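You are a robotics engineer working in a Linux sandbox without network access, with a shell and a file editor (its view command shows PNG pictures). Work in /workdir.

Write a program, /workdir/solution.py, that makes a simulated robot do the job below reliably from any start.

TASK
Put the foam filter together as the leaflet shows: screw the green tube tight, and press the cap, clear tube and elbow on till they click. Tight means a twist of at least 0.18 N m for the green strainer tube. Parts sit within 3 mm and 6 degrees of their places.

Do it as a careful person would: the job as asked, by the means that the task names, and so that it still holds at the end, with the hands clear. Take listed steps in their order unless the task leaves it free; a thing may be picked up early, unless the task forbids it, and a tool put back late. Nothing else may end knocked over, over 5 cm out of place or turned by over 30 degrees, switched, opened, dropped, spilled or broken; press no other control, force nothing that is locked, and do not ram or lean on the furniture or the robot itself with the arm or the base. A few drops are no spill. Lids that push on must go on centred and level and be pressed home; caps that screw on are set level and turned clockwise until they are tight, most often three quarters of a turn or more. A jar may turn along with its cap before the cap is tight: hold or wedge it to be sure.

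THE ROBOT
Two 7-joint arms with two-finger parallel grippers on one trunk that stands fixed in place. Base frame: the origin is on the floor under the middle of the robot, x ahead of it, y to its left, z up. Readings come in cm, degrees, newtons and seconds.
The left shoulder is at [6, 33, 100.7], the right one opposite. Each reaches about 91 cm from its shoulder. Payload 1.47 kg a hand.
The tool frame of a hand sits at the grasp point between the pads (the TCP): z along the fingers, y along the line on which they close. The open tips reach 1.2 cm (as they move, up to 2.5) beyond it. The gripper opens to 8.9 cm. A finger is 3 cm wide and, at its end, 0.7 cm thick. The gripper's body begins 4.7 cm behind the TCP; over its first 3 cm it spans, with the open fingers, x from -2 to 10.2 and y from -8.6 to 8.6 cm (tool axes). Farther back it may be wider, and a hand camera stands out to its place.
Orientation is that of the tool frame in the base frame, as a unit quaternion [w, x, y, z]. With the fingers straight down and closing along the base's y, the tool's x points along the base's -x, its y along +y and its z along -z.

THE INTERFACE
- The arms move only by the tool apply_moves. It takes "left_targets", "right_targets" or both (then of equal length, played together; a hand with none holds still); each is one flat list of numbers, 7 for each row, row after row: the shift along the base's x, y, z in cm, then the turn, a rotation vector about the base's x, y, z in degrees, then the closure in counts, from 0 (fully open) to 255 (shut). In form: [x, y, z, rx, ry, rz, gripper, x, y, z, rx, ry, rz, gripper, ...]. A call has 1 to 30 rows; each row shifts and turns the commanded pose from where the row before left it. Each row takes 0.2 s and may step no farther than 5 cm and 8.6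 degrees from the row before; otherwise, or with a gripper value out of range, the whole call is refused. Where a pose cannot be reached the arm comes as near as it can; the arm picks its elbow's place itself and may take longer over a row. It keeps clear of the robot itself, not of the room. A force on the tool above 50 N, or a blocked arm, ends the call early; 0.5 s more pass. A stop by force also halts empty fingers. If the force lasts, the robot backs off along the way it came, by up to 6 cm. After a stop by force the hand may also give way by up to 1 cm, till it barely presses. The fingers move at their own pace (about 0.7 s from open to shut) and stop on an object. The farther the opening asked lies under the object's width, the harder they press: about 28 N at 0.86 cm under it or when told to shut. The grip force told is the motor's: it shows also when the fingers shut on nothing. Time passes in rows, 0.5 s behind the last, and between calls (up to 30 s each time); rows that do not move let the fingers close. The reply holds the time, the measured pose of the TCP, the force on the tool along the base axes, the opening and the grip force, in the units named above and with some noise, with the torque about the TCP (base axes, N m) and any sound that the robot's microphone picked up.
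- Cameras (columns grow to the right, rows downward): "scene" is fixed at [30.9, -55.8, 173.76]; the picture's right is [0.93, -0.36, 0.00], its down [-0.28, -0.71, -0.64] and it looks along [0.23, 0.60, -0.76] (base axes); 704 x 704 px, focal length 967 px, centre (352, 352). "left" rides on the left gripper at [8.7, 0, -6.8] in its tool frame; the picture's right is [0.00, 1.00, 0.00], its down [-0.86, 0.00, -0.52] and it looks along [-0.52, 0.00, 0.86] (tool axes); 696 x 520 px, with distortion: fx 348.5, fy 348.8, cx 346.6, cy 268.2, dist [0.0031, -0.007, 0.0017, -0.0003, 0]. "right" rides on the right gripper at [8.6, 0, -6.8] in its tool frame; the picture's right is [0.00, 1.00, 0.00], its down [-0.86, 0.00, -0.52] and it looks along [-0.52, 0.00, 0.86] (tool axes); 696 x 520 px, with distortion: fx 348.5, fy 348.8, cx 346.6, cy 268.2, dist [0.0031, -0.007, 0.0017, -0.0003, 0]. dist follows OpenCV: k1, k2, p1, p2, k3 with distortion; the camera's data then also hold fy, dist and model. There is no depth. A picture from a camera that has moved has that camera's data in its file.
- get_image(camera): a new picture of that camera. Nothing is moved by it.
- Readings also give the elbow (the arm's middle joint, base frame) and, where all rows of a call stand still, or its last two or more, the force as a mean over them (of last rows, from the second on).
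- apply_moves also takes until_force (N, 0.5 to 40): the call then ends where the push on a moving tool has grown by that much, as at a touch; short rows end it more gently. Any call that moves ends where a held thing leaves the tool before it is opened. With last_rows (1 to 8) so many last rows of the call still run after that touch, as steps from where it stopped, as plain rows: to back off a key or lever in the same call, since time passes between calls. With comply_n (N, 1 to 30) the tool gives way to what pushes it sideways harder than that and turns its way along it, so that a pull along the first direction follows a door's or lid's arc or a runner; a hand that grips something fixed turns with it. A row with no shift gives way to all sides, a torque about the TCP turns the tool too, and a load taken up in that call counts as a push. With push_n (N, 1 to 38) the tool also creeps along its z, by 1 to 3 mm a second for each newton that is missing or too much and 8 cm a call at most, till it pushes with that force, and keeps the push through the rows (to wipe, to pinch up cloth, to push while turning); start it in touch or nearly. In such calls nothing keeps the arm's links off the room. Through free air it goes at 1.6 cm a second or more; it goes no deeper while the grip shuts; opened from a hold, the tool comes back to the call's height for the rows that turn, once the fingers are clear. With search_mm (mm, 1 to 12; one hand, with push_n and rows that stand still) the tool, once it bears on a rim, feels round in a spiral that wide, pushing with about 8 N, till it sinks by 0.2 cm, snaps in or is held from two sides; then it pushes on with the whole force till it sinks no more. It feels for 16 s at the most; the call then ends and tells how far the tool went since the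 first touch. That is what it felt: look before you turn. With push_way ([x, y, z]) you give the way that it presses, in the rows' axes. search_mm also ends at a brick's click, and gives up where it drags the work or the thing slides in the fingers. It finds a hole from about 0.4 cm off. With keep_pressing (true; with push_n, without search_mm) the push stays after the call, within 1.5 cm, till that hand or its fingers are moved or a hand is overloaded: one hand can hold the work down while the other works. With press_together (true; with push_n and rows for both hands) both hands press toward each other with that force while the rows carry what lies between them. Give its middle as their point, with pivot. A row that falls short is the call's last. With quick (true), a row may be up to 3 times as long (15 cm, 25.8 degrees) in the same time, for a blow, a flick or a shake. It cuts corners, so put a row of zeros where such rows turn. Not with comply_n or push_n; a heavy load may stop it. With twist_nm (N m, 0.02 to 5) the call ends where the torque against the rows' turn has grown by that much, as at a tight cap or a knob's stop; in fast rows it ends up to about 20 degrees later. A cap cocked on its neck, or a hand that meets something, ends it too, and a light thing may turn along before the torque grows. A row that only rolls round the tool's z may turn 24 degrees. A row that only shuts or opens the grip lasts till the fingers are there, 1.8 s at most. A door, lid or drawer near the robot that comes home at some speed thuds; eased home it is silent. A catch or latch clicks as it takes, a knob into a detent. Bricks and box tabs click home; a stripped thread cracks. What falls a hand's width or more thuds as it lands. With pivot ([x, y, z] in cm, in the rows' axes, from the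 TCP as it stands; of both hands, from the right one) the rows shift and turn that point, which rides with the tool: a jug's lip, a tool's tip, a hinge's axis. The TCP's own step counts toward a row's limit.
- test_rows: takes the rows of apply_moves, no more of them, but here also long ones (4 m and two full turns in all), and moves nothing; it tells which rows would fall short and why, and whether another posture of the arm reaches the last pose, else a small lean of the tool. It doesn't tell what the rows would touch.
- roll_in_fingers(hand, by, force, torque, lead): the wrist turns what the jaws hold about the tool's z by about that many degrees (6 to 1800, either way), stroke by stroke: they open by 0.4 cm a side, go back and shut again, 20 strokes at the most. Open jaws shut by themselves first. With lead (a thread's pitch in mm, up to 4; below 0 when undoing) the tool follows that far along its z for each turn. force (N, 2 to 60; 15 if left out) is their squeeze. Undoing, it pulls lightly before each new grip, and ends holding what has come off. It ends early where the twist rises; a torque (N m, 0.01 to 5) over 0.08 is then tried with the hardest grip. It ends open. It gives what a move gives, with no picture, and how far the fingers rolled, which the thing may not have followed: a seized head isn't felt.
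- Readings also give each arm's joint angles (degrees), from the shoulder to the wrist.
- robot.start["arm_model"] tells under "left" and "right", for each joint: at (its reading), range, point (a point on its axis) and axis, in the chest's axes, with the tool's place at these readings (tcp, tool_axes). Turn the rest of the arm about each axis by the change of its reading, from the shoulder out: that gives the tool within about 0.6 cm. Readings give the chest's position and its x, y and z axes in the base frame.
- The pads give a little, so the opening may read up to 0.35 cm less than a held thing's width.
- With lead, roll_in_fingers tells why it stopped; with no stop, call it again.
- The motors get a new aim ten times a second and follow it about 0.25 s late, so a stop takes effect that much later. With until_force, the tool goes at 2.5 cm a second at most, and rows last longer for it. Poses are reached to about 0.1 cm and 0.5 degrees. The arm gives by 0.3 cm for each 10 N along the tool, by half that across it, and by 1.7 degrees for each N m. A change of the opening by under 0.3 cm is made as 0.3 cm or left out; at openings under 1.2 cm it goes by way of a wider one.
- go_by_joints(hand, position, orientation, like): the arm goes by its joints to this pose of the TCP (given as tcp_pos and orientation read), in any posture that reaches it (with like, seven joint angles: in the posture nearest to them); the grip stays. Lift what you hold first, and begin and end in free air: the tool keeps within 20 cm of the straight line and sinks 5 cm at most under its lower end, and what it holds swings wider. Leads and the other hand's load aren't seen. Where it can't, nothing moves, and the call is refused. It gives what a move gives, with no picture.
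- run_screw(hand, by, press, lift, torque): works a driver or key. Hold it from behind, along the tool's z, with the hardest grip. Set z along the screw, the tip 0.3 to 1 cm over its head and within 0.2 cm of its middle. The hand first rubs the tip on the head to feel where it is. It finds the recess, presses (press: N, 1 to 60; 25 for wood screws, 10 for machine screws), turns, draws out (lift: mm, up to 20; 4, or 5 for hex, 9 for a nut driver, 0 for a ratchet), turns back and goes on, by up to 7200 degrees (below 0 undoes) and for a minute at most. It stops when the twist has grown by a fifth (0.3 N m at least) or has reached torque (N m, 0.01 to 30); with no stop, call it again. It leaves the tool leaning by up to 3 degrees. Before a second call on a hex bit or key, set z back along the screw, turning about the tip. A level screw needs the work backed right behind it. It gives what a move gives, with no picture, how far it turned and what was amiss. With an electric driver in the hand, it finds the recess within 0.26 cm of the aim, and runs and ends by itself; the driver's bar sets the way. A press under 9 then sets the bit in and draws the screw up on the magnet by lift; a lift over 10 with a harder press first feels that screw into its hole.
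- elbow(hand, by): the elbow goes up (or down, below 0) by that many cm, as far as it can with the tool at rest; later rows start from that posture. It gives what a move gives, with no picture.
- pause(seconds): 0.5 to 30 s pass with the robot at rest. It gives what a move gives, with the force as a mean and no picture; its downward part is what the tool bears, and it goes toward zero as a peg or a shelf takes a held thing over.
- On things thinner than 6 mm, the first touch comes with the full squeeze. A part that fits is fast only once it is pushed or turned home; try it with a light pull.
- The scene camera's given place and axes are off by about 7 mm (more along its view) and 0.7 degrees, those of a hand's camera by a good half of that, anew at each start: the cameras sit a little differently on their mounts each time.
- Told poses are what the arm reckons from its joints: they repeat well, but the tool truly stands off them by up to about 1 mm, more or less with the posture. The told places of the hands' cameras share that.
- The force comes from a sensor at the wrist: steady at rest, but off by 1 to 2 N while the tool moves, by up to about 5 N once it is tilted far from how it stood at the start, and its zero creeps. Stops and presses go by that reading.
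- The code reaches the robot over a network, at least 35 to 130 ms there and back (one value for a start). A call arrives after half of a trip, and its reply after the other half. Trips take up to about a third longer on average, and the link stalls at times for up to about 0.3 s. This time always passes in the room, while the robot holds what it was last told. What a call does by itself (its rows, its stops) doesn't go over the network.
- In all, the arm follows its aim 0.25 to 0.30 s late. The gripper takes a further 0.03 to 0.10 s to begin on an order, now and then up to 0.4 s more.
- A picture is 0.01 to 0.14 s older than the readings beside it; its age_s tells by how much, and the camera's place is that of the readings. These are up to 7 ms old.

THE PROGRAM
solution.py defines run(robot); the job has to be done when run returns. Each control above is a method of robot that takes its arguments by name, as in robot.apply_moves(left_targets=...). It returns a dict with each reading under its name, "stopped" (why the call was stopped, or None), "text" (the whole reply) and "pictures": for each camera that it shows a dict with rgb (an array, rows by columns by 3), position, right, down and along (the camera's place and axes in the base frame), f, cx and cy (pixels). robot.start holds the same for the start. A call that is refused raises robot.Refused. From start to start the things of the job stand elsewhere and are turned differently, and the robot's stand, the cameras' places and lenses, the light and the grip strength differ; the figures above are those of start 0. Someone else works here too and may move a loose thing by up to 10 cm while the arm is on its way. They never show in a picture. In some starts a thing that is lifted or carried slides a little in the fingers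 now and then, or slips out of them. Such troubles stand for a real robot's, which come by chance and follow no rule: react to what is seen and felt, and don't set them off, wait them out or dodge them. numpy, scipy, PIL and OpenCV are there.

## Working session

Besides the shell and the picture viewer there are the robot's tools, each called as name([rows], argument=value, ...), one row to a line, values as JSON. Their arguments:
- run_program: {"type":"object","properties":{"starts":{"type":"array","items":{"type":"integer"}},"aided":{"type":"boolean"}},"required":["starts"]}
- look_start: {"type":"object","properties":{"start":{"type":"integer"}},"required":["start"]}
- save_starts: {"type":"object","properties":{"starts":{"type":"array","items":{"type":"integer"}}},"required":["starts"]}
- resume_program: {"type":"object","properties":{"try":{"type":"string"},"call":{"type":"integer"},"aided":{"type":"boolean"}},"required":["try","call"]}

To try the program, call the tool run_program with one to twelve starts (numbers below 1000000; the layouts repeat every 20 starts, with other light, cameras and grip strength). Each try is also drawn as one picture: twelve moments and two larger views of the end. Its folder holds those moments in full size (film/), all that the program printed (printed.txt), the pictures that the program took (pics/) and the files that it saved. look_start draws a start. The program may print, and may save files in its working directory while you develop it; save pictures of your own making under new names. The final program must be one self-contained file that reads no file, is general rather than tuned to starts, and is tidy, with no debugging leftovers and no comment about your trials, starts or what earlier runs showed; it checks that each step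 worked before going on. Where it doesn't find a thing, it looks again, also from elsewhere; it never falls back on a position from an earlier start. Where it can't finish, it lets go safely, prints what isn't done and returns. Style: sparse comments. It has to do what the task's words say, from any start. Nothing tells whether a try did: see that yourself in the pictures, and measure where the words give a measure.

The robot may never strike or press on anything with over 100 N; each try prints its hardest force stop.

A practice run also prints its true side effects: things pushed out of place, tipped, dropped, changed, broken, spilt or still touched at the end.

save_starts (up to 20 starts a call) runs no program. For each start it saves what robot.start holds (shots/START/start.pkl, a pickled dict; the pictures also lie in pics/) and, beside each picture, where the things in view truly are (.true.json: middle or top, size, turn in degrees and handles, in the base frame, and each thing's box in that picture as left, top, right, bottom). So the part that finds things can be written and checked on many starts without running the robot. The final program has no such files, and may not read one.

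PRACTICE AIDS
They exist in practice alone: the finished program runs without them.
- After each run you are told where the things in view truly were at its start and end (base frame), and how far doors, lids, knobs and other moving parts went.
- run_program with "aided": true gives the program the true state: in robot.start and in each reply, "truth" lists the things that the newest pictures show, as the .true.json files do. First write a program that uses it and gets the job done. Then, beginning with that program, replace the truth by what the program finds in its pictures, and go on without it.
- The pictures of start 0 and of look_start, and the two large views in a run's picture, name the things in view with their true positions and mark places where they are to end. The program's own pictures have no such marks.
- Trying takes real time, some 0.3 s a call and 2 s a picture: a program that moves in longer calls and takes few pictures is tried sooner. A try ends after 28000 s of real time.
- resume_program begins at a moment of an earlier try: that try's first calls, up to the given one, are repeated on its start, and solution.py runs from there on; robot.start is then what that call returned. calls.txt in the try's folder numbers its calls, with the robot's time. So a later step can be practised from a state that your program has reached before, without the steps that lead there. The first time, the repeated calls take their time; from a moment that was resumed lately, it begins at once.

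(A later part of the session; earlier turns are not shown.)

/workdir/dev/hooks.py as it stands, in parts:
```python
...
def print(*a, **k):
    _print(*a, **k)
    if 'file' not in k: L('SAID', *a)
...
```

```bash
cd /workdir; awk '/fit \(green/,/screw \(green/' runs/018_start112/log.txt | grep -v "  \. \[\|TEXT stop" | cut -c1-165 | head -75; grep -h -B3 -A2 "grip (5.20).*gap 5.[456]" runs/018*/log.txt | cut -c1-140
```

```text
   82 c49  fit (green tube)
   82 c49   pick (green tube)
   82 c49    plan  -> (right 19.81 40 42.27)  
   89 c55    match (v14 v15) (<green tube [ 52.48 -16.2   75.45] t0.0 ERR [-0.02  0.1   0.05] T0> R[ 1.    0.91  0.99 81.5 ])
   94 c57    lower (81.52) -> -0.03  
   96 c59    grip (1.37) -> None gap 2.39 24.7 J[ -69.   62.   81.  143. -124.   44.   78.] 
   98 c61    match (v16) (<green tube [ 52.48 -16.16  78.65] t0.0 ERR [-0.02  0.04  0.05] T0> R[ 0.63  0.83  0.99 42.  ])
   98 c61   pick  -> right  
   98 c61   put_on (right green tube)
  101 c63    !! SLID green tube tool [-0.34 -0.01  0.17] world [-0.12 -0.09 -0.35] tilt 0 2 gap 2.29 22.7
  101 c63    match (v17) (<green tube [48.61  5.8  83.5 ] t0.5 ERR [0.01 0.1  0.4 ] T2> R[ 0.6   0.73  0.99 40.  ])
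  101 c63    find_stack  -> True (<foot [53.37 10.28 75.  ] t0.0 ERR [-0.03  0.08  0.  ] T0>) 
  102 c65    match (v18) (<green tube [53.34 10.29 82.53] t0.5 ERR [-0.06  0.09  0.43] T1> R[ 0.6   0.77  0.99 40.  ])
  108 c70     lower (85.41) -> 1.12  
  113 c73     lower (85.41) -> 1.12  
  118 c76     lower (85.41) -> 1.12  
  122 c79     lower (85.41) -> 1.11  
  122 c79    work_down (85.41 1.05) -> False  
  126 c83    match (v19) (<green tube [48.46  5.81 83.45] t2.3 ERR [-0.14  0.01  0.45] T1> R[ 0.56  0.66  0.99 33.  ])
  126 c83    find_stack  -> True (<foot [53.27 10.15 75.  ] t0.0 ERR [-0.03  0.05  0.  ] T0>) 
  128 c85    match (v20) (<green tube [53.3  10.15 82.53] t0.1 ERR [-0.    0.05  0.53] T1> R[ 0.57  0.73  0.99 35.  ])
  132 c89     lower (85.39) -> 1.72  
  137 c92     lower (85.39) -> 1.12  
  141 c95     lower (85.39) -> 1.11  
  146 c98     lower (85.39) -> 1.13  
  146 c98    work_down (85.39 1.05) -> False  
  149 c101    !! MOVED foot [53.3, 10.1, 77.9] [53.0, 10.1, 77.9] [75.0, 80.8] tilt 0 yaw 153.0 154.0
  149 c101    match (v21) (<green tube [48.34  5.63 83.47] t2.7 ERR [-0.16 -0.07  0.47] T1> R[ 0.56  0.7   0.99 31.  ])
  149 c101    find_stack  -> True (<foot [53.   10.12 75.  ] t0.0 ERR [0.   0.02 0.  ] T0>) 
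  150 c103    match (v22) (<green tube [52.99 10.13 82.48] t0.3 ERR [-0.01  0.03  0.48] T1> R[ 0.57  0.72  0.99 32.  ])
  155 c107     lower (85.37) -> 1.68  
  159 c110     lower (85.37) -> 1.13  
  164 c113     lower (85.37) -> 1.12  
  169 c116     lower (85.37) -> 1.11  
  169 c116    work_down (85.37 1.05) -> False  
  170 c117    TROUBLE in put_on the green tube does not go on
  170 c117   TROUBLE in fit the green tube does not go on
  170 c117  SAID Trying again: the green tube does not go on.
  170 c117  stand_back ()
  171 c119   match (v23) (<green tube [52.82 10.   82.5 ] t3.0 ERR [-0.28 -0.1   0.5 ] T1> R[ 0.54  0.69  0.99 29.  ])
  172 c120   put_back (right)
  179 c124    lower (81.44) -> 0.40  
  180 c125    grip (3.89) -> None gap 3.93 0.1 J[ -72.   67.   80.  146. -139.   46.   84.] 
  184 c127  fit (green tube)
  184 c127   pick (green tube)
  184 c127    plan  -> (right 19.94 40 42.53)  
  186 c129    !! MOVED green tube [53.1, 10.1, 85.7] [52.8, -16.1, 79.1] [75.4, 82.8] tilt 0 yaw -62.0 -84.0
  188 c131    match (v24 v25) (<green tube [ 52.76 -16.07  75.4 ] t0.0 ERR [-0.04  0.03 -0.  ] T0> R[ 1.    0.9   0.99 84.  ])
  192 c133    lower (81.47) -> 0.01  
  194 c135    grip (1.37) -> None gap 2.35 23.8 J[ -68.   62.   81.  142. -123.   44.   77.] 
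  196 c137    match (v26) (<green tube [ 52.73 -16.09  78.68] t0.1 ERR [-0.07  0.01 -0.02] T0> R[ 0.6   0.86  0.99 40.  ])
  196 c137   pick  -> right  
  196 c137   put_on (right green tube)
  199 c139    match (v27) (<green tube [48.23  5.82 83.41] t0.5 ERR [-0.07  0.12  0.01] T0> R[ 0.6   0.75  0.99 40.  ])
  199 c139    find_stack  -> True (<foot [52.87 10.07 75.  ] t0.0 ERR [-0.03  0.07  0.  ] T0>) 
  200 c141    match (v28) (<green tube [52.89 10.01 82.46] t0.2 ERR [-0.01  0.01 -0.04] T0> R[ 0.6   0.72  0.99 40.  ])
  206 c145     lower (85.37) -> 0.67  
  206 c145    work_down (85.37 1.05) -> True  
  207 c146    grip (3.67) -> None gap 3.67 0.0 J[ -26.   66.   79.  115. -108.   45.   62.] 
  209 c147   inspect (green tube)
  213 c149    stance  -> (left P[53.21  9.9  90.63])  
  217 c154    find_stack  -> True (<foot [52.93  9.92 75.  ] t0.0 ERR [ 0.03 -0.08  0.  ] T0>) 
  217 c154    match (v29 v30) (<green tube [52.93  9.9  80.09] t0.2 ERR [ 0.03 -0.1   0.09] T0> R[ 1.    0.74  0.99 85.5 ])
  217 c154    match (v29 v30) (<green tube [52.93  9.9  80.1 ] t0.2 ERR [ 0.03 -0.1   0.1 ] T0> R[ 1.    0.74  0.99 85.5 ])
  217 c154    match (v29 v30) (<green tube [52.96  9.91 81.69] t0.2 ERR [ 0.06 -0.09  1.69] T0> R[ 1.    0.37  0.95 85.5 ])
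  217 c154    match (v29 v30) (<green tube [52.71 10.03 83.14] t0.1 ERR [-0.19  0.03  3.14] T0> R[ 1.    0.21  0.86 87.  ])
  217 c154    match (v29 v30) (<green tube [53.02  9.87 85.24] t0.7 ERR [ 0.12 -0.13  5.24] T0> R[ 1.    0.08  0.7  87.5 ])
  217 c154   inspect  -> (<green tube [52.93  9.9  80.09] t0.2 ERR [ 0.03 -0.1   0.09] T0> (v29 v30))  
  217 c154   screw (green tube)
   60 c30    lower (78.54) -> 0.04  
   60 c31      . [52.97, 37.49, 78.53] F [0.4, -0.4, 0.0] Mz 0.03 gap 6.99 0.0
   62 c32       . [52.96, 37.48, 78.54] F [0.29, -0.43, 0.11] Mz 0.05 gap 5.61 18.6
   62 c32    grip (5.20) -> None gap 5.61 18.6 J[ -97.   72.   78.  146. -132.   50.   76.] 
   64 c33      . [53.01, 37.49, 81.67] F [-0.1, -0.5, -0.7] Mz 0.04 gap 5.61 18.3
   64 c34    match (v9) (<cartridge [53.31 37.44 78.63] t0.0 ERR [ 0.11 -0.06  0.03] T0> R[ 0.85  0.68  0.97 62.  ])
--
   59 c29    lower (78.55) -> 0.05  
   60 c30      . [71.02, 31.8, 78.48] F [-0.1, -0.1, -0.1] Mz 0.03 gap 6.99 0.1
   62 c31       . [71.01, 31.67, 78.5] F [-0.05, -0.1, -0.05] Mz 0.04 gap 5.61 16.9
   62 c31    grip (5.20) -> None gap 5.61 16.9 J[ -60.   72.   70.  109. -118.   41.   67.] 
   64 c32      . [71.0, 31.72, 81.72] F [0.1, 0.0, -0.8] Mz 0.01 gap 5.61 17.0
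   64 c33    match (v9) (<cartridge [71.28 31.63 78.74] t0.0 ERR [-0.02 -0.17  0.14] T0> R[ 0.85  0.69  0.97 64.  ])
--
   55 c29    lower (78.53) -> 0.05  
   56 c30      . [69.71, 44.11, 78.48] F [-0.1, -0.4, -0.5] Mz 0.06 gap 6.99 0.1
   58 c31       . [69.7, 44.0, 78.46] F [-0.01, -0.29, -0.5] Mz 0.04 gap 5.51 18.5
   58 c31    grip (5.20) -> None gap 5.51 18.5 J[ -72.   73.   71.  110. -119.   42.   67.] 
   60 c32      . [69.73, 43.99, 81.66] F [0.1, -0.3, -1.1] Mz 0.05 gap 5.51 18.4
   60 c33    match (v9) (<cartridge [70.07 44.04 78.7 ] t0.1 ERR [-0.13  0.04  0.1 ] T0> R[ 0.84  0.56  0.93 61.  ])
```

```bash
cd /workdir && cat > solution.py <<'E'
def run(robot):
    s = robot.start
    for h in ('left', 'right'):
        print(h, *[(k, s.get(f'{h}_{k}')) for k in ('tcp_pos', 'finger_gap', 'finger_force', 'contact_force', 'moment')])
    print('stopped:', s.get('stopped'))
    print([l for l in s.get('text', '').split('\n') if not l.startswith(('left_', 'right_', 'chest'))])
E
sed -n 26,36p runs/017_start120/calls.txt; sed -n 140,168p runs/017_start119/calls.txt | awk '{printf "%s:%s:%s  ", $1,$2,substr($4,1,3)}'
```

```text
26 52.8 s apply_moves
27 52.8 s get_image
28 54.0 s apply_moves
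29 56.4 s apply_moves
30 57.3 s apply_moves
31 59.1 s apply_moves
32 60.8 s apply_moves
33 61.8 s apply_moves
34 61.9 s get_image
35 63.5 s apply_moves
36 65.1 s apply_moves
140:231.0:app  141:232.6:app  142:236.7:app  143:238.3:app  144:239.9:app  145:241.5:app  146:243.1:app  147:247.2:app  148:249.2:app  149:250.8:app  150:252.4:app  151:254.1:app  152:255.9:app  153:256.9:elb  154:258.9:app  155:259.9:app  156:260.9:app  157:261.6:app  158:262.4:app  159:263.2:app  160:264.0:app  161:264.8:app  162:265.6:app  163:266.3:app  164:267.9:app  165:269.5:app  166:270.9:app  167:272.3:app  168:272.4:get  
```

resume_program(try="017_start112", call=32, aided=false)

```text
start 112: the program ran to its end; ended at 64 s after 0 calls; force stops 0; side effects: filter beads is still touched; picture: runs/019_start112/film.png
truly, at the start (base frame, cm): weighted filter foot middle [53.4, 10.2, 77.9], turned 153.0 degrees; ceramic bead cartridge middle [53.1, 37.5, 76.7], turned -88.0 degrees; coarse black foam ring middle [43.1, 26.7, 76.5], turned -88.0 degrees; medium blue foam ring middle [42.7, 37.1, 76.3], turned -88.0 degrees; fine yellow foam ring middle [53.5, 27.1, 76.2], turned -88.0 degrees; blue air stone middle [47.2, -21.9, 76.9], turned -88.0 degrees; green strainer tube middle [52.5, -16.3, 79.1], turned -88.0 degrees; black filter cap middle [41.0, -16.6, 76.6], turned -88.0 degrees; clear lift tube middle [52.8, -27.8, 78.4], turned -88.0 degrees; black outlet elbow middle [42.1, -28.1, 77.2], turned 2.0 degrees; foam tray middle [48.1, 32.1, 75.6], turned -88.0 degrees; fittings tray middle [46.7, -21.9, 75.7], turned -88.0 degrees; foam filter leaflet middle [76.0, 15.5, 88.3], turned -90.0 degrees
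truly, at the end (base frame, cm): weighted filter foot middle [53.4, 10.2, 77.9], turned 153.0 degrees; ceramic bead cartridge middle [53.1, 37.5, 76.7], turned -87.0 degrees; coarse black foam ring middle [43.1, 26.7, 76.5], turned -88.0 degrees; medium blue foam ring middle [42.7, 37.1, 76.3], turned -88.0 degrees; fine yellow foam ring middle [53.5, 27.1, 76.2], turned -88.0 degrees; blue air stone middle [47.2, -21.9, 76.9], turned -88.0 degrees; green strainer tube middle [52.5, -16.3, 79.1], turned -88.0 degrees; black filter cap middle [41.0, -16.6, 76.6], turned -88.0 degrees; clear lift tube middle [52.8, -27.8, 78.4], turned -88.0 degrees; black outlet elbow middle [42.1, -28.1, 77.2], turned 2.0 degrees; foam tray middle [48.1, 32.1, 75.6], turned -88.0 degrees; twisted tape scrap middle [61.5, 51.8, 75.3], turned -112.0 degrees; tape strip middle [72.8, 43.3, 80.1], turned -79.0 degrees; tape dispenser middle [76.9, 44.1, 77.7], turned -79.0 degrees; tape roll middle [78.7, 44.4, 79.6], turned to 0.0 degrees (shut 0.0, open 360.0); foam filter leaflet middle [76.0, 15.5, 88.3], turned -90.0 degrees
truly, parts that move: box near wall turns from 0 (shut) to 90 (open) degrees: -0 at the start, -0 to -0 on the way, -0 at the end; tare key slides from 0 (shut) to 2 (open) mm: -0 at the start, -0 to -0 on the way, -0 at the end; on/off key slides from 0 (shut) to 2 (open) mm: -0 at the start, -0 to -0 on the way, -0 at the end; tape roll turns from 0 (shut) to 360 (open) degrees: 0 at the start, 0 to 0 on the way, 0 at the end
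left ('tcp_pos', [53.06, 37.45, 78.61]) ('finger_gap', 5.56) ('finger_force', 19.0) ('contact_force', [0.4, -0.2, -0.1]) ('moment', [0.04, 0.04, 0.02])
right ('tcp_pos', [51.3, -33.04, 106.63]) ('finger_gap', 8.88) ('finger_force', 0.0) ('contact_force', [-0.2, 0.2, 0.0]) ('moment', [0.0, -0.03, 0.01])
stopped: None
['clock: 63.5', "left joints allow a turn about the tool's z of: [340.0, -120.0]"]
```

resume_program(try="017_start112", call=33, aided=false)

```text
start 112: the program ran to its end; ended at 65 s after 0 calls; force stops 0; side effects: filter beads is still touched; picture: runs/020_start112/film.png
truly, at the start (base frame, cm): weighted filter foot middle [53.4, 10.2, 77.9], turned 153.0 degrees; ceramic bead cartridge middle [53.1, 37.5, 76.7], turned -88.0 degrees; coarse black foam ring middle [43.1, 26.7, 76.5], turned -88.0 degrees; medium blue foam ring middle [42.7, 37.1, 76.3], turned -88.0 degrees; fine yellow foam ring middle [53.5, 27.1, 76.2], turned -88.0 degrees; blue air stone middle [47.2, -21.9, 76.9], turned -88.0 degrees; green strainer tube middle [52.5, -16.3, 79.1], turned -88.0 degrees; black filter cap middle [41.0, -16.6, 76.6], turned -88.0 degrees; clear lift tube middle [52.8, -27.8, 78.4], turned -88.0 degrees; black outlet elbow middle [42.1, -28.1, 77.2], turned 2.0 degrees; foam tray middle [48.1, 32.1, 75.6], turned -88.0 degrees; fittings tray middle [46.7, -21.9, 75.7], turned -88.0 degrees; foam filter leaflet middle [76.0, 15.5, 88.3], turned -90.0 degrees
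truly, at the end (base frame, cm): weighted filter foot middle [53.4, 10.2, 77.9], turned 153.0 degrees; ceramic bead cartridge middle [53.1, 37.4, 79.9], turned -87.0 degrees; medium blue foam ring middle [42.7, 37.1, 76.3], turned -88.0 degrees; fine yellow foam ring middle [53.5, 27.1, 76.2], turned -88.0 degrees; blue air stone middle [47.2, -21.9, 76.9], turned -88.0 degrees; green strainer tube middle [52.5, -16.3, 79.1], turned -88.0 degrees; black filter cap middle [41.0, -16.6, 76.6], turned -88.0 degrees; clear lift tube middle [52.8, -27.8, 78.4], turned -88.0 degrees; black outlet elbow middle [42.1, -28.1, 77.2], turned 2.0 degrees; foam tray middle [48.1, 32.1, 75.6], turned -88.0 degrees; twisted tape scrap middle [61.5, 51.8, 75.3], turned -112.0 degrees; tape strip middle [72.8, 43.3, 80.1], turned -79.0 degrees; tape dispenser middle [76.9, 44.1, 77.7], turned -79.0 degrees; tape roll middle [78.7, 44.4, 79.6], turned to 0.0 degrees (shut 0.0, open 360.0); foam filter leaflet middle [76.0, 15.5, 88.3], turned -90.0 degrees; tare key middle [64.4, -36.5, 77.7], slid to -0.0 (shut 0.0, open 0.2)
truly, parts that move: tape roll turns from 0 (shut) to 360 (open) degrees: 0 at the start, 0 to 0 on the way, 0 at the end; tare key slides from 0 (shut) to 2 (open) mm: -0 at the start, -0 to -0 on the way, -0 at the end
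left ('tcp_pos', [52.98, 37.4, 81.78]) ('finger_gap', 5.56) ('finger_force', 19.3) ('contact_force', [0.4, -0.5, -0.6]) ('moment', [0.07, 0.03, 0.04])
right ('tcp_pos', [51.3, -33.0, 106.61]) ('finger_gap', 8.88) ('finger_force', 0.2) ('contact_force', [-0.2, 0.5, -0.1]) ('moment', [-0.04, -0.03, -0.01])
stopped: None
['clock: 65.3', "left joints allow a turn about the tool's z of: [350.0, -120.0]"]
```

```bash
cd /workdir && cp old/v1.py solution.py && md5sum solution.py && wc -l solution.py && ls && ls runs 2>/dev/null | tail -20
```

```text
febbfe86e905211943689d6304dfb4d7  solution.py
1312 solution.py
__pycache__
build.sh
dev
old
pics
runs
shots
solution.py
src
start0
016_start67
016_start68
016_start69
016_start70
016_start71
017_start112
017_start113
017_start114
017_start115
017_start116
017_start117
017_start118
017_start119
017_start120
017_start128
018_start112
018_start119
018_start120
019_start112
020_start112
```

```bash
cd /workdir && cat src/a_geo.py src/b_vis.py
```

```text
"""Builds the foam filter. All lengths are in cm, angles in degrees, forces in N."""
from collections import namedtuple
from contextlib import suppress

import cv2
import numpy as np
from scipy.ndimage import gaussian_filter1d
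from scipy.spatial.distance import cdist
from scipy.spatial.transform import Rotation

UP = np.array([0., 0., 1.])
BENCH, TRAY, TRAY_RIM = 75.0, 75.4, 76.5
SHOULDER = {'left': np.array([6., 33., 100.7]), 'right': np.array([6., -33., 100.7])}
WIDEST = 8.9
CAMERA, SIGHT = np.array([8.7, 0., -6.8]), np.array([-0.52, 0., 0.86])


def turn(vector):
    return Rotation.from_rotvec(np.radians(np.asarray(vector, float))).as_matrix()


def turn_vector(matrix):
    return np.degrees(Rotation.from_matrix(matrix).as_rotvec())


def spin(angle):
    return turn([0, 0, angle])


def unit(v):
    return v / np.maximum(np.linalg.norm(v, axis=-1, keepdims=True), 1e-9)


def bearing(v):
    return np.degrees(np.arctan2(v[1], v[0]))


def wrap(angle):
    return (angle + 180) % 360 - 180


def leaning(heading, lean):
    """Tool axes with the fingers leaning towards the heading and the camera on top."""
    return spin(heading) @ turn([0, -lean, 0]) @ np.diag([1., -1., -1.])


def finger_tip(gap):
    """How far the tips reach beyond the TCP; they swing on an arc."""
    return np.sqrt(5.5 ** 2 - (gap / 2 - 0.9) ** 2) - 3.0


def finger_corner(gap):
    """The lowest edge of the leaning fingers, in tool axes."""
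    return np.array([-1.5, 0., finger_tip(gap)])


# ---------------------------------------------------------------- shapes

def on_axis(place):
    return np.array(place, float) if np.ndim(place) else place * UP


def pipe(radius, start, end, bore=0., wall=True):
    return radius, on_axis(start), on_axis(end), bore, wall


def circle(radius, centre, axis=UP, count=None):
    """Rows of a point on the circle and the tangent there."""
    count = count or int(14 + 8 * radius)
    a = (np.arange(count)[:, None] + 0.5) * 2 * np.pi / count
    across = np.cross([0, 1, 0], axis)
    out = np.cos(a) * across + np.sin(a) * np.cross(axis, across)
    return np.hstack([on_axis(centre) + radius * out, np.cross(axis, out)])


class Shape:
    """A part as pipes and rims, with sample points on its walls, skin and inside."""

    def __init__(self, tint, pipes, rims, opaque=True, crispness=1.):
        self.tint, self.opaque, self.crispness = tint, opaque, crispness
        self.rims = np.vstack([circle(*rim) for rim in rims])
        self.radii, self.starts, ends, self.bores, _ = (np.array(column) for column in zip(*pipes))
        self.axes, self.lengths = unit(ends - self.starts), np.linalg.norm(ends - self.starts, axis=1)
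        walls, core, skin = [], [], []
        for (radius, start, _, bore, wall), axis, length in zip(pipes, self.axes, self.lengths):
            if wall:
                count = int(length / 0.4) + 1
                centres = start + (np.arange(count)[:, None] + 0.5) * length / count * axis
                walls += [[*c, *axis, radius] for c in centres]
                inner = (radius + bore) / 2 if bore else 0.65 * radius
                core += [circle(inner, c, axis, int(4 + 3 * radius)) for c in centres[::3]]
                skin += [circle(radius, start + s * axis, axis, int(6 + 4 * radius))
                         for s in np.linspace(0, length, int(length) + 2)]
        self.walls, self.core, self.skin = np.array(walls), np.vstack(core)[:, :3], np.vstack(skin)[:, :3]
        self.height, self.radius = self.skin[:, 2].max(), self.radii[0]
        self.round = not ends[:, :2].any()

    def hides(self, points, eye, slack=0.04):
        ray = unit(eye - points)[:, None]
        rel = points[:, None] - self.starts
        z, dz = (rel * self.axes).sum(2), (ray * self.axes).sum(2)
        a = np.maximum(1 - dz ** 2, 1e-9)
        b, c = (rel * ray).sum(2) - z * dz, (rel ** 2).sum(2) - z ** 2
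        dz = np.where(abs(dz) < 1e-6, 1e-6, dz)

        def within(radius):
            root = np.sqrt(np.maximum(b ** 2 - a * (c - radius ** 2), 0))
            return (-b - root) / a, (-b + root) / a

        ends = (slack / 2 - z) / dz, (self.lengths - slack / 2 - z) / dz
        near, far = within(self.radii - slack)
        near = np.maximum(np.maximum(near, np.minimum(*ends)), 0)
        far = np.minimum(far, np.maximum(*ends))
        bore_near, bore_far = within(self.bores + slack)
        return ((near < far) & ((near < bore_near) | (far > bore_far))).any(1)


def tube(tint, radius, height, bore, **more):
    rims = [(r, z) for r in (radius, bore) for z in (0, height)]
    return Shape(tint, [pipe(radius, 0, height, bore)], rims, **more)


def foam(tint, height):
    rims = [(r, z) for r, edge in ((2.79, 0.03), (1.4, 0), (1.245, 0.14)) for z in (edge, height - edge)]
    return Shape(tint, [pipe(2.79, 0.03, height - 0.03, 1.4), pipe(1.6, 0.14, height - 0.14, 1.245, wall=False)], rims)


def elbow():
    bend = [(1.2 - 1.2 * np.cos(a), 0, 1.57 + 1.2 * np.sin(a)) for a in np.radians([0, 22, 45, 68, 90])]
    line = [1.25, *bend, (2.6, 0, 2.77)]
    return Shape('dark', [pipe(1.18, 0, 1.25)] + [pipe(0.9, a, b) for a, b in zip(line, line[1:])],
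                 [(1.18, 0), (1.18, 1.25), (0.9, line[1]), (0.9, line[-1], np.array([1., 0, 0]))])


SHAPES = {
    'foot': Shape('grey', [pipe(5.31, 0, 0.85), pipe(2.4, 0.85, 1.6, wall=False), pipe(1.055, 1.95, 4.35),
                           pipe(0.88, 4.35, 4.55, wall=False), pipe(0.49, 4.55, 5.7)],
                  [(5.31, 0), (5.31, 0.85), (1.055, 1.95), (1.055, 4.35), (0.49, 4.55), (0.49, 5.7)]),
    'cartridge': tube('beads', 2.8, 2.58, 1.12, crispness=0.78),
    'green tube': Shape('green', [pipe(1.9, 0, 0.68), pipe(1.185, 0.68, 7.35, 0.815)],
                        [(1.9, 0), (1.9, 0.68), (1.185, 7.35), (0.815, 7.35)]),
    'black ring': foam('dark', 2.2),
    'blue ring': foam('blue', 1.8),
    'yellow ring': foam('yellow', 1.6),
    'air stone': Shape('blue', [pipe(0.72, 0.08, 2.88)], [(0.72, 0.08), (0.72, 2.88)]),
    'cap': Shape('dark', [pipe(2.29, 0, 1.18), pipe(2.1, 1.18, 1.4, wall=False), pipe(0.68, 1.4, 2.32)],
                 [(2.29, 0), (2.29, 1.18), (0.68, 1.4), (0.68, 2.32)]),
    'clear tube': tube('grey', 0.89, 6, 0.71, opaque=False, crispness=0.7),
    'elbow': elbow(),
}


class Body:
    """A part somewhere: the middle of its underside and its axes."""

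    def __init__(self, name, place, axes=np.eye(3), squash=np.eye(3)):
        self.name, self.shape = name, SHAPES[name]
        self.place, self.axes, self.squash = np.array(place, float), np.array(axes), squash

    def moved(self, shift=(0, 0, 0), rotation=np.eye(3), about=None):
        about = self.place if about is None else about
        return Body(self.name, about + rotation @ (self.place - about) + shift, rotation @ self.axes, self.squash)

    def world(self, points):
        return self.place + points @ (self.axes @ self.squash).T

    def local(self, points):
        return (points - self.place) @ np.linalg.inv(self.axes @ self.squash).T

    def middle(self):
        return self.world(self.shape.height / 2 * UP)

    def skin(self):
        return self.world(self.shape.skin)

    def tilt(self):
        return np.degrees(np.arccos(np.clip(self.axes[2, 2], -1, 1)))

    def heading(self):
        return bearing(self.axes[:, 0])


# ---------------------------------------------------------------- seeing

def ramp(x, low, high):
    return np.clip((x - low) / (high - low), 0, 1)


def sample(image, uv):
    return cv2.remap(image, np.ascontiguousarray(uv, np.float32), None, cv2.INTER_LINEAR)


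def agreement(field, normals):
    """Mean match of the edge field with the normals, every direction counting about the same."""
    nx, ny = normals.T
    weights = 1 / (((normals @ normals.T) ** 16).sum(1) + len(normals) / 15)
    return (weights * (nx * nx - ny * ny) @ field[..., 0] + weights * 2 * nx * ny @ field[..., 1]) / weights.sum()


class View:
    """One picture of a hand's camera. mount is that camera's shift and turn off its told place."""

    def __init__(self, picture, mount, tcp, tool, gap):
        self.mount, self.told = mount, np.array(picture['position'], float)
        u, _, vt = np.linalg.svd(np.column_stack([picture[k] for k in ('right', 'down', 'along')]))
        self.told_axes = u @ vt
        self.focal = np.array([picture['f'], picture.get('fy', picture['f'])])
        self.centre = np.array([picture['cx'], picture['cy']]) - 0.5
        self.distortion = picture.get('dist', np.zeros(5))
        self.locate_eye()
        rgb = picture['rgb'].astype(np.float32)
        self.image = cv2.GaussianBlur(rgb, (0, 0), 0.7)
        self.free = self.beside_fingers(tcp, tool, gap)
        self.field = self.edge_field(rgb) * self.free[..., None]
        self.tints = {}

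    def locate_eye(self):
        self.eye = self.told + self.told_axes @ self.mount[:3]
        self.axes = self.told_axes @ turn(self.mount[3:])

    def project(self, points):
        local = (points - self.eye) @ self.axes
        x, y = np.moveaxis(np.clip(local[..., :2] / np.maximum(local[..., 2:], 0.5), -2, 2), -1, 0)
        k1, k2, p1, p2, k3 = self.distortion
        r2 = x * x + y * y
        g = 1 + r2 * (k1 + r2 * (k2 + r2 * k3))
        bent = [x * g + 2 * p1 * x * y + p2 * (r2 + 2 * x * x), y * g + p1 * (r2 + 2 * y * y) + 2 * p2 * x * y]
        return np.stack(bent, -1) * self.focal + self.centre

    def beside_fingers(self, tcp, tool, gap):
        free = np.ones(self.image.shape[:2], np.float32)
        inner, tip = gap / 2 - 0.08, finger_tip(gap) + 0.1
        pad = [(1.6, inner, tip), (1.6, inner + 0.9, tip), (1.6, inner, tip - 3.9), (1.6, inner + 0.9, tip - 3.9)]
        back = [(1.2, inner + 1.6, tip - 0.8), (1.2, inner + 1.9, tip - 4), (1.6, inner + 0.2, tip - 4)]
        link = [(1.7, inner + 0.2, tip - 3.2), (1.7, inner + 2.4, tip - 3.2), (1.7, 0.9, -6), (1.7, inner + 3.5, -6)]
        for piece in (pad, back, link):
            for side in (1, -1):
                corners = np.vstack([np.array(piece) * [face, side, 1] for face in (1, -1)])
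                hull = cv2.convexHull(self.project(tcp + corners @ tool.T).astype(np.int32))
                cv2.fillConvexPoly(free, hull, 0)
        free[:4], free[-4:], free[:, :4], free[:, -4:] = 0, 0, 0, 0
        return free

    @staticmethod
    def edge_field(rgb):
        """Edge direction as a doubled angle, of length near 1 on any edge that stands out of the grain."""
        soft = cv2.GaussianBlur(rgb, (0, 0), 1.0)
        gx, gy = cv2.Sobel(soft, cv2.CV_32F, 1, 0), cv2.Sobel(soft, cv2.CV_32F, 0, 1)
        xx, yy, xy = (gx * gx).sum(2), (gy * gy).sum(2), (gx * gy).sum(2)
        level = cv2.dilate(xx + yy, np.ones((5, 5))) + 6 * np.percentile(xx + yy, 30) + 20
        return 1.4 * cv2.GaussianBlur(np.dstack([xx - yy, 2 * xy]) / level[..., None], (0, 0), 0.7).astype(np.float32)

    def tint(self, name):
        """How well each pixel suits a part's colour, 0 to 1."""
        if not self.tints:
            soft = cv2.GaussianBlur(self.image, (0, 0), 1.0)
            r, g, b = np.moveaxis(soft / (soft.sum(2, keepdims=True) + 15), 2, 0)
            light = soft.mean(2) / max(np.percentile(soft.mean(2), 95), 120)
            plain = ramp(np.maximum(abs(r - b), abs(2 * g - r - b)), 0.16, 0.09)
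            pale = ramp(light, 0.15, 0.3) * ramp(r - g, 0.22, 0.15) * ramp(g - b, 0.17, 0.12)
            redder = cv2.morphologyEx(r - g, cv2.MORPH_TOPHAT, np.ones((35, 35)))
            beads = ramp(redder, 0.02, 0.04) * ramp(r - g, 0, 0.02) * ramp(g - b, -0.02, 0) * pale
            self.tints = {
                'yellow': ramp(g - b, 0.11, 0.17) * ramp(r - g, -0.04, 0),
                'blue': ramp(b - r, 0.11, 0.2) * ramp(b - g, 0, 0.04),
                'green': ramp(g - np.maximum(r, b), 0.02, 0.07),
                'dark': plain * ramp(light, 0.6, 0.45),
                'grey': plain * ramp(light, 0.15, 0.3),
                'beads': ramp(cv2.GaussianBlur(cv2.dilate(beads, np.ones((9, 9))), (0, 0), 4), 0.02, 0.4) * pale,
            }
            self.tints = {k: np.where(self.free > 0, v, 0.6).astype(np.float32) for k, v in self.tints.items()}
        return self.tints[name]

    def outline(self, body, others):
        """The body's edge points in sight, their pixels and the edge normals there."""
        shape, eye = body.shape, body.local(self.eye)
        centre, axis, radius = shape.walls[:, :3], shape.walls[:, 3:6], shape.walls[:, 6:]
        towards = eye - centre - ((eye - centre) * axis).sum(1, keepdims=True) * axis
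        cos = radius / np.maximum(np.linalg.norm(towards, axis=1, keepdims=True), 1e-6)
        front, side = cos * unit(towards), np.sqrt(np.maximum(1 - cos ** 2, 0)) * np.cross(axis, unit(towards))
        walls = [np.hstack([centre + radius * (front + s * side), axis])[cos[:, 0] < 0.6] for s in (1, -1)]
        edges = np.vstack([shape.rims, *walls])
        edges = edges[~shape.hides(edges[:, :3], eye)]
        edges = edges[~self.covered(body.world(edges[:, :3]), body, others)]
        uv = self.project(body.world(edges[:, :3]))
        along = self.project(body.world(edges[:, :3] + 0.01 * edges[:, 3:])) - uv
        # Edges seen end on keep fewer of their points.
        stretch = np.linalg.norm(along, axis=1) * np.linalg.norm(eye - edges[:, :3], axis=1) / self.focal[0]
        kept = np.arange(len(uv)) * 0.618 % 1 < stretch / 0.007
        return edges[kept, :3], uv[kept], unit(along[kept])[:, ::-1] * [1, -1]

    def covered(self, points, body, others):
        hidden = np.zeros(len(points), bool)
        for other in others:
            if other.name != body.name and other.shape.opaque:
                rays = unit(np.array([other.middle(), body.middle()]) - self.eye)
                if rays[0] @ rays[1] > 0.85:
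                    hidden |= other.shape.hides(other.local(points), other.local(self.eye))
        return hidden

    def slopes(self, points, ways):
        return np.stack([(self.project(points + 0.05 * w) - self.project(points)) / 0.05 for w in ways], 1)

    def scores(self, bodies, others, ways, grid):
        """Agreement of edges and colour for the bodies shifted together by each grid step along the ways."""
        def swept(image, p):
            slopes = self.slopes(p, ways).astype(np.float32)
            return sample(image, self.project(p).astype(np.float32)[:, None] + grid @ slopes)

        everything = [*bodies, *others]
        outlines = [self.outline(b, everything) for b in bodies]
        points = np.vstack([b.world(o[0]) for b, o in zip(bodies, outlines)])
        if len(points) < 10:
            return np.zeros(len(grid))
        every = max(1, len(points) // 70)
        edges = agreement(swept(self.field, points[::every]), np.vstack([o[2] for o in outlines])[::every])
        cores = [(b.shape.tint, self.core(b, everything)) for b in bodies]
        tints = [swept(self.tint(tint), core) for tint, core in cores if len(core)]
        return edges * (np.vstack(tints).mean(0) if tints else 1)

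    def core(self, body, others):
        points = body.world(body.shape.core)
        return points[~self.covered(points, body, others)]

    def rate(self, body, others=()):
        """How much of the body is in the picture, and how well its edges and colour agree there."""
        _, uv, normals = self.outline(body, others)
        seen = sample(self.free, uv[None])[0] > 0.99 if len(uv) else []
        if np.sum(seen) < 8:
            return Rating()
        edges = agreement(sample(self.field, uv[None, seen])[0], normals[seen]) / body.shape.crispness
        core = self.project(np.vstack([self.core(body, others), body.skin()[:1]]))[None]
        free = sample(self.free, core)[0, :-1]
        colour = (sample(self.tint(body.shape.tint), core)[0, :-1] @ free + 0.7) / (free.sum() + 1)
        return Rating(float(np.mean(seen)), float(edges), float(colour), float(np.sum(seen)))

    def marks(self, body, others, reach):
        """The picture's edges within reach (pixels) of the body's outline."""
        points, uv, normals = self.outline(body, others)
        if not len(points):
            return Marks(self, body, points, uv, normals, np.zeros(0))
        steps = np.arange(-reach - 1, reach + 1.01, 0.5)
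        line = uv[:, None] + steps[:, None] * normals[:, None]
        along = (normals[:, ::-1] * [1, -1])[:, None]
        profile = sum(cv2.remap(self.image, (line + a * along).astype(np.float32), None, cv2.INTER_CUBIC)
                      for a in (-1, 0, 1)) / 3
        slope = np.linalg.norm(profile[:, 2:] - profile[:, :-2], axis=2)
        before, here, after = slope[:, :-2], slope[:, 1:-1], slope[:, 2:]
        merit = np.sqrt(here) * np.exp(-0.5 * (steps[2:-2] / reach) ** 2) * ((here >= before) & (here >= after))
        best = np.arange(len(points)), merit.argmax(1)
        before, here, after = before[best], here[best], after[best]
        offset = steps[2:-2][best[1]] + 0.25 * (before - after) / np.minimum(before - 2 * here + after, -1e-6)
        good = (merit[best] > 0) & (sample(self.free, uv[None])[0] > 0.99)
        found = uv + np.clip(offset, -reach, reach)[:, None] * normals
        return Marks(self, body, points[good], found[good], normals[good], ramp(here[good], 1.5, 10))


Rating = namedtuple('Rating', 'share edges colour points', defaults=[0.] * 4)
Marks = namedtuple('Marks', 'view body points uv normals weights')


class Play:
    """Bodies that may move as one, by about so many cm and degrees along and about the frame's axes."""

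    def __init__(self, bodies, spread, frame=np.eye(3)):
        self.bodies, self.spread, self.frame = bodies, np.array(spread, float), frame
        self.about, self.gone = bodies[0].middle(), np.zeros(6)

    def move(self, step):
        shift, rotation = self.frame @ step[:3], turn(self.frame @ step[3:])
        for body in self.bodies:
            moved = body.moved(shift, rotation, self.about)
            body.place, body.axes = moved.place, moved.axes
        self.about, self.gone = self.about + shift, self.gone + step


MOUNT_SPREAD = np.array([0.5, 0.5, 0.5, 0.5, 0.5, 0.5])


def adjust(marks, plays, scale, mount=None):
    """One robust least-squares step that lays the outlines on the marks; may also correct a camera's mount."""
    size = 6 * len(plays) + 6
    spread = np.concatenate([p.spread for p in plays] + [MOUNT_SPREAD])
    gone = np.concatenate([p.gone for p in plays] + [np.zeros(6) if mount is None else mount])
    normal, gradient = np.diag(spread ** -2), gone / spread ** 2
    for view, body, points, uv, normals, weights in marks:
        points = body.world(points)
        local = (points - view.eye) @ view.axes
        miss = ((view.project(points) - uv) * normals).sum(1)
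        pull = normals * view.focal / local[:, 2:]
        pull = np.column_stack([pull, -(pull * local[:, :2]).sum(1) / local[:, 2]])
        rows = np.zeros((len(points), size))
        for i, play in enumerate(plays):
            if body in play.bodies:
                push = pull @ view.axes.T
                lever = np.radians(np.cross(points - play.about, push))
                rows[:, 6 * i:6 * i + 6] = np.hstack([push @ play.frame, lever @ play.frame])
        if mount is not None:
            rows[:, -6:] = np.hstack([-pull, np.radians(np.cross(pull, local))])
        weights = weights / (1 + (miss / scale) ** 2) / 2
        normal += rows.T @ (rows * weights[:, None])
        gradient += rows.T @ (weights * miss)
    step = -np.linalg.solve(normal, gradient)
    for i, play in enumerate(plays):
        play.move(step[6 * i:6 * i + 6])
    if mount is not None:
        mount += step[-6:]
        for view in {m.view for m in marks}:
            view.locate_eye()


def refine(views, plays, others=(), reaches=(3.5, 2.5, 2, 1.5), mount=None):
    bodies = [b for p in plays for b in p.bodies]
    for reach in reaches:
        marks = [v.marks(b, [*bodies, *others], reach) for v in views for b in bodies]
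        for _ in range(2):
            adjust(marks, plays, reach / 3, mount)


LEVEL = np.eye(3)[:2]
STANDING = (1, 1, 0.01, 0.05, 0.05, 10)


def rate(views, body, others=()):
    ratings = np.array([v.rate(body, others) for v in views])
    weights = ramp(ratings[:, 0], 0.2, 0.7) + 1e-6
    return Rating(ratings[:, 0].mean(), *(weights @ ratings[:, 1:] / weights.sum()))


def merit(rating):
    return rating.edges * rating.colour * ramp(rating.share, 0.2, 0.7)


def scan(views, bodies, others, spans, ways=LEVEL):
    """The best score within spans along two ways, and the shift that gives it."""
    paces = np.max([np.linalg.norm(v.slopes(bodies[-1].skin(), ways), axis=2).max(0) for v in views], 0)
    steps = [np.linspace(-s, s, 2 * int(min(s * pace / 1.5, 40)) + 3) for s, pace in zip(spans, paces)]
    grid = np.stack(np.meshgrid(*steps), -1).reshape(-1, 2).astype(np.float32)
    scores = sum(v.scores(bodies, others, ways, grid) for v in views)
    return scores.max(), grid[scores.argmax()] @ np.array(ways)


def best_match(views, seeds, others, spans, spread=STANDING, frame=np.eye(3), ways=LEVEL, keep=3, allowed=None):
    scans = sorted(((*scan(views, [s], others, spans, ways), s) for s in seeds), key=lambda s: -s[0])
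    bodies = [seed.moved(shift) for _, shift, seed in scans]
    found = []
    for body in [b for b in bodies if allowed is None or allowed(b)][:keep]:
        refine(views, [Play([body], spread, frame)], others)
        found.append((body, rate(views, body, others)))
    return max(found, key=lambda f: merit(f[1]), default=(None, Rating()))


def apart(a, b):
    return np.linalg.norm((a.middle() - b.middle())[:2]) > max(a.shape.radius, b.shape.radius)


def sweep(views, poses, others, around, radius, **more):
    view = views[0]
    span = 0.06 * (view.eye[2] - BENCH)
    steps = np.arange(-np.ceil(radius / span / 2), np.ceil(radius / span / 2) + 1) * 2 * span
    places = np.array([(around[0] + x, around[1] + y, poses[0].middle()[2]) for x in steps for y in steps])
    size = int(2 * span * view.focal[0] / (view.eye[2] - BENCH)) + 9
    coloured = cv2.dilate(view.tint(poses[0].shape.tint) * view.free, np.ones((size, size)))
    places = places[sample(coloured, view.project(places)[None])[0] > 0.5]
    seeds = [pose.moved([*(place - pose.middle())[:2], 0]) for place in places for pose in poses]

    def vacant(body):
        return all(apart(body, other) for other in others if other.name != body.name)

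    return best_match(views, seeds, others, (span, span), keep=6, allowed=vacant, **more)


def nipple_bearing(views, cap):
    """Where the small air nipple stands on the cap's top."""
    rim, angles = circle(0.16, [1.7, 0, 1.48]), np.arange(360.)
    scores = np.zeros(len(angles))
    for view in views:
        for i, angle in enumerate(angles):
            uv, ahead = (view.project(cap.place + (rim[:, :3] + s * rim[:, 3:]) @ spin(angle).T) for s in (0, 0.01))
            scores[i] += agreement(sample(view.field, uv[None])[0], unit(ahead - uv)[:, ::-1] * [1, -1])
    return angles[gaussian_filter1d(scores, 1.5, mode='wrap').argmax()]
```

```bash
cd /workdir && cat src/c_arm.py
```

```text
# ---------------------------------------------------------------- the arms

ELBOW_OUT = [-93, 67, 126, 129, -69, 82, 47]
WRIST = np.array([-7.6, 0., -24.7])


class Trouble(Exception):
    """Something isn't as the step needs it."""


class Pose(namedtuple('Pose', 'tcp tool')):
    def shifted(self, shift):
        return Pose(self.tcp + shift, self.tool)

    def turned(self, rotation, about):
        return Pose(about + rotation @ (self.tcp - about), rotation @ self.tool)

    def forward(self):
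        return unit(np.cross(UP, self.tool[:, 1]))

    def step_to(self, other):
        return np.concatenate([other.tcp - self.tcp, turn_vector(other.tool @ self.tool.T)])

    def towards(self, other, share):
        step = share * self.step_to(other)
        return Pose(self.tcp + step[:3], turn(step[3:]) @ self.tool)


def corner_at(point, heading, lean, gap):
    tool = leaning(heading, lean)
    return Pose(point - tool @ finger_corner(gap), tool)


def looking_at(point, distance, heading, lean):
    tool = leaning(heading, lean)
    return Pose(point - tool @ (CAMERA + distance * SIGHT), tool)


def hand_balls(gap):
    """Balls that fill the hand and wrist: x, y, z in tool axes, and radius."""
    inner, tip = gap / 2, finger_tip(gap)
    finger = [(x, inner + 0.4, tip - z, 0.45) for x in (-1.1, 0, 1.1) for z in (0.4, 1.2, 2.0, 3.0)]
    finger += [(x, inner + 1.1, tip - z, 0.7) for x in (-0.6, 0.6) for z in (1.6, 2.8)]
    finger += [(0, inner + 1.3, tip - 4.6, 1.4), (0, inner / 2 + 2.6, -5, 1.8), (0, 2, -7.5, 2.8), (0, 2, -11, 3)]
    body = [(0, 0, -7.2, 2.5), (-3.2, 0, -9.5, 1.8), (-3.2, 0, -12, 1.8), (9.3, 0, -8, 2.8), (5.5, 0, -12, 1.5),
            (0, 0, -16, 4.5), (0, 0, -21, 4.5), (0, 0, -27, 5.5), (-7.6, 0, -24.7, 7)]
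    return np.vstack([finger, np.array(finger) * [1, -1, 1, 1], body])


def room(pose, gap, points, load=None):
    """The least distance of the hand, and of its load (points in tool axes), from these points."""
    balls = hand_balls(gap)
    if load is not None:
        balls = np.vstack([balls, np.column_stack([load, np.full(len(load), 0.2)])])
    centres, radii = pose.tcp + balls[:, :3] @ pose.tool.T, balls[:, 3]
    over_trays = (centres[:, 2] - radii)[radii > 1.5].min() - TRAY_RIM
    return min((cdist(centres, points) - radii[:, None]).min(initial=99), over_trays)


class Hand:
    def __init__(self, robot, side, sounds):
        self.robot, self.side, self.sounds = robot, side, sounds
        self.shoulder, self.outwards = SHOULDER[side], np.sign(SHOULDER[side][1])
        self.mount, self.opening = np.zeros(6), WIDEST
        self.load = self.taken_from = None
        self.unreachable = []
        self.read(robot.start)
        self.aim = self.pose

    def read(self, reply):
        def reading(name):
            return np.array(reply[f'{self.side}_{name}'], float)

        self.pose = Pose(reading('tcp_pos'), Rotation.from_quat(np.roll(reading('orientation'), -1)).as_matrix())
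        self.force = reading('mean force' if f'{self.side}_mean force' in reply else 'contact_force')
        self.moment, self.joints, self.elbow = reading('moment'), reading('joint angles'), reading('elbow')
        self.gap, self.squeeze = float(reading('finger_gap')), float(reading('finger_force'))
        self.stopped = reply.get('stopped') or ''
        self.sounds += [line for line in reply.get('text', '').split('\n') if line.startswith('heard')]

    def call(self, control, **arguments):
        try:
            reply = getattr(self.robot, control)(**arguments)
        except self.robot.Refused as refusal:
            raise Trouble(f'{control} was refused ({refusal})')
        self.read(reply)
        return reply

    def follow(self, stages, pace=4., swing=8., still=1, **limits):
        """Leads the aim through poses and finger openings; tells whether nothing stopped it."""
        rows = []
        for stage in stages:
            if isinstance(stage, Pose):
                step = self.aim.step_to(stage)
                count = int(np.ceil(max(np.linalg.norm(step[:3]) / pace, np.linalg.norm(step[3:]) / swing, 0.5)))
                rows += [self.row(step / count)] * count
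                self.aim = stage
            else:
                rows.append(self.row())
                self.opening = stage
                rows += [self.row()] * 2
        rows += [self.row()] * still
        for first in range(0, len(rows), 30):
            reply = self.call('apply_moves', **{f'{self.side}_targets': sum(rows[first:first + 30], [])}, **limits)
            if self.stopped:
                self.aim = self.pose
                # A lightly held ring can seem to have left the tool; the next picture tells.
                if 'left the tool' in self.stopped and len(stages) == 1:
                    return self.follow(stages, pace, swing, still, **limits)
                return False
            if 'out of reach' in reply['text']:
                self.unreachable.append(self.aim)
                self.aim = self.pose
                raise Trouble(f'the {self.side} arm fell short')
        return True

    def row(self, step=np.zeros(6)):
        return [*step.tolist(), float(np.clip(255 * (1 - self.opening / WIDEST), 0, 255))]

    def go(self, *stages, **how):
        """A move that begins in free air."""
        self.aim = self.pose
        return self.follow(stages, **how)

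    def grip(self, opening):
        self.follow([opening])

    def feel(self):
        self.follow([], still=3)
        return self.force

    def lower(self, height, pace=0.3):
        """Goes straight down to a height of the TCP, past light touches; tells how much is missing."""
        for _ in range(8):
            before = self.pose.tcp[2]
            if self.follow([self.aim.shifted((height - self.aim.tcp[2]) * UP)], pace, until_force=4):
                break
            if self.pose.tcp[2] > before - 0.08:
                break
        return self.pose.tcp[2] - height

    def work_down(self, height, slack):
        """Lowers the load to within slack of a height, wiggling it under a light push where it catches."""
        for radius in (0.06, 0.14, 0.22):
            if self.lower(height) < slack:
                return True
            pushed = self.bearing_down(self.pose, 0.6)
            self.follow([pushed, *[pushed.shifted(radius * spin(a)[0]) for a in range(0, 360, 45)], pushed])
            self.follow([self.pose], still=0)
        return self.lower(height) < slack

    def bearing_down(self, pose, depth):
        """The aim at which the springy arm pushes straight down from this pose."""
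        out = pose.tcp - self.shoulder
        slope = 0.05 - out[2] / np.linalg.norm(out[:2])
        return pose.shifted(-depth * (UP + slope * unit(out * [1, 1, 0])))

    def heading_to(self, point):
        return bearing(point - self.shoulder)

    def askew(self, pose):
        return wrap(bearing(pose.forward()) - self.heading_to(pose.tcp))

    def strain(self, pose):
        """How awkward a pose is for the arm; up to about 1 is easy."""
        wrist = np.linalg.norm(pose.tcp - 24.7 * pose.tool[:, 2] - self.shoulder)
        across = -self.outwards * self.heading_to(pose.tcp)
        excess = np.maximum([(wrist - 62) / 5, (32 - wrist) / 5, (across - 36) / 8, abs(self.askew(pose)) / 60], 0)
        steps = [pose.step_to(failed) for failed in self.unreachable]
        return excess @ excess + 3 * sum(np.linalg.norm(s[:3]) < 9 and np.linalg.norm(s[3:]) < 15 for s in steps)

    def overlook(self):
        """A pose high on the hand's own side from which its camera sees half the bench."""
        return looking_at(self.shoulder + [50, 0, 16], 0, 0, 27)

    def untwist(self):
        tcp, tool = self.overlook()
        quaternion = np.roll(Rotation.from_matrix(tool).as_quat(), 1).tolist()
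        self.call('go_by_joints', hand=self.side, position=tcp.tolist(), orientation=quaternion, like=ELBOW_OUT)

    def elbow_circle(self):
        """How far the elbow has swung outwards from the top of its circle, and that circle's radius."""
        wrist = self.pose.tcp + self.pose.tool @ spin(self.outwards * self.joints[6]) @ WRIST
        line = unit(wrist - self.shoulder)
        side = unit(np.cross(UP, line))
        offset = np.array([np.cross(line, side), self.outwards * side]) @ (self.elbow - self.shoulder)
        return bearing(offset), np.linalg.norm(offset)

    def twisted(self):
        return self.elbow_circle()[0] < 5 or abs(self.joints[[0, 2, 4, 6]]).max() > 150

    def swing_elbow(self):
        """Keeps the elbow out to the side; straight up, shoulder and wrist would both lose a way to turn."""
        angle, radius = self.elbow_circle()
        wanted = 68 + np.clip(-0.4 * self.outwards * self.askew(self.pose), 0, 18)
        if angle > 0 and abs(angle - wanted) > 10:
            by = radius * (np.cos(np.radians(wanted)) - np.cos(np.radians(angle)))
            self.call('elbow', hand=self.side, by=float(by))

    def glide(self, *poses):
        """A long move through free air, in legs short enough for the elbow to be kept out."""
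        for pose in poses:
            start = self.pose
            step = start.step_to(pose)
            legs = int(max(np.linalg.norm(step[:3]) / 24, np.linalg.norm(step[3:]) / 32)) + 1
            for leg in range(legs):
                if not self.go(start.towards(pose, (leg + 1) / legs), pace=3 if self.load else 4):
                    raise Trouble(f'the {self.side} hand was stopped on its way')
                self.swing_elbow()

    def view(self):
        picture = self.robot.get_image(camera=self.side)['pictures'][self.side]
        return View(picture, self.mount, *self.pose, self.gap)

    def hold(self, body):
        """Notes where a held part is, in tool axes."""
        tool = self.pose.tool
        self.load = Body(body.name, tool.T @ (body.place - self.pose.tcp), tool.T @ body.axes, body.squash)

    def held(self, pose=None):
        tcp, tool = pose or self.pose
        return self.load.moved(tcp, tool, np.zeros(3))
```

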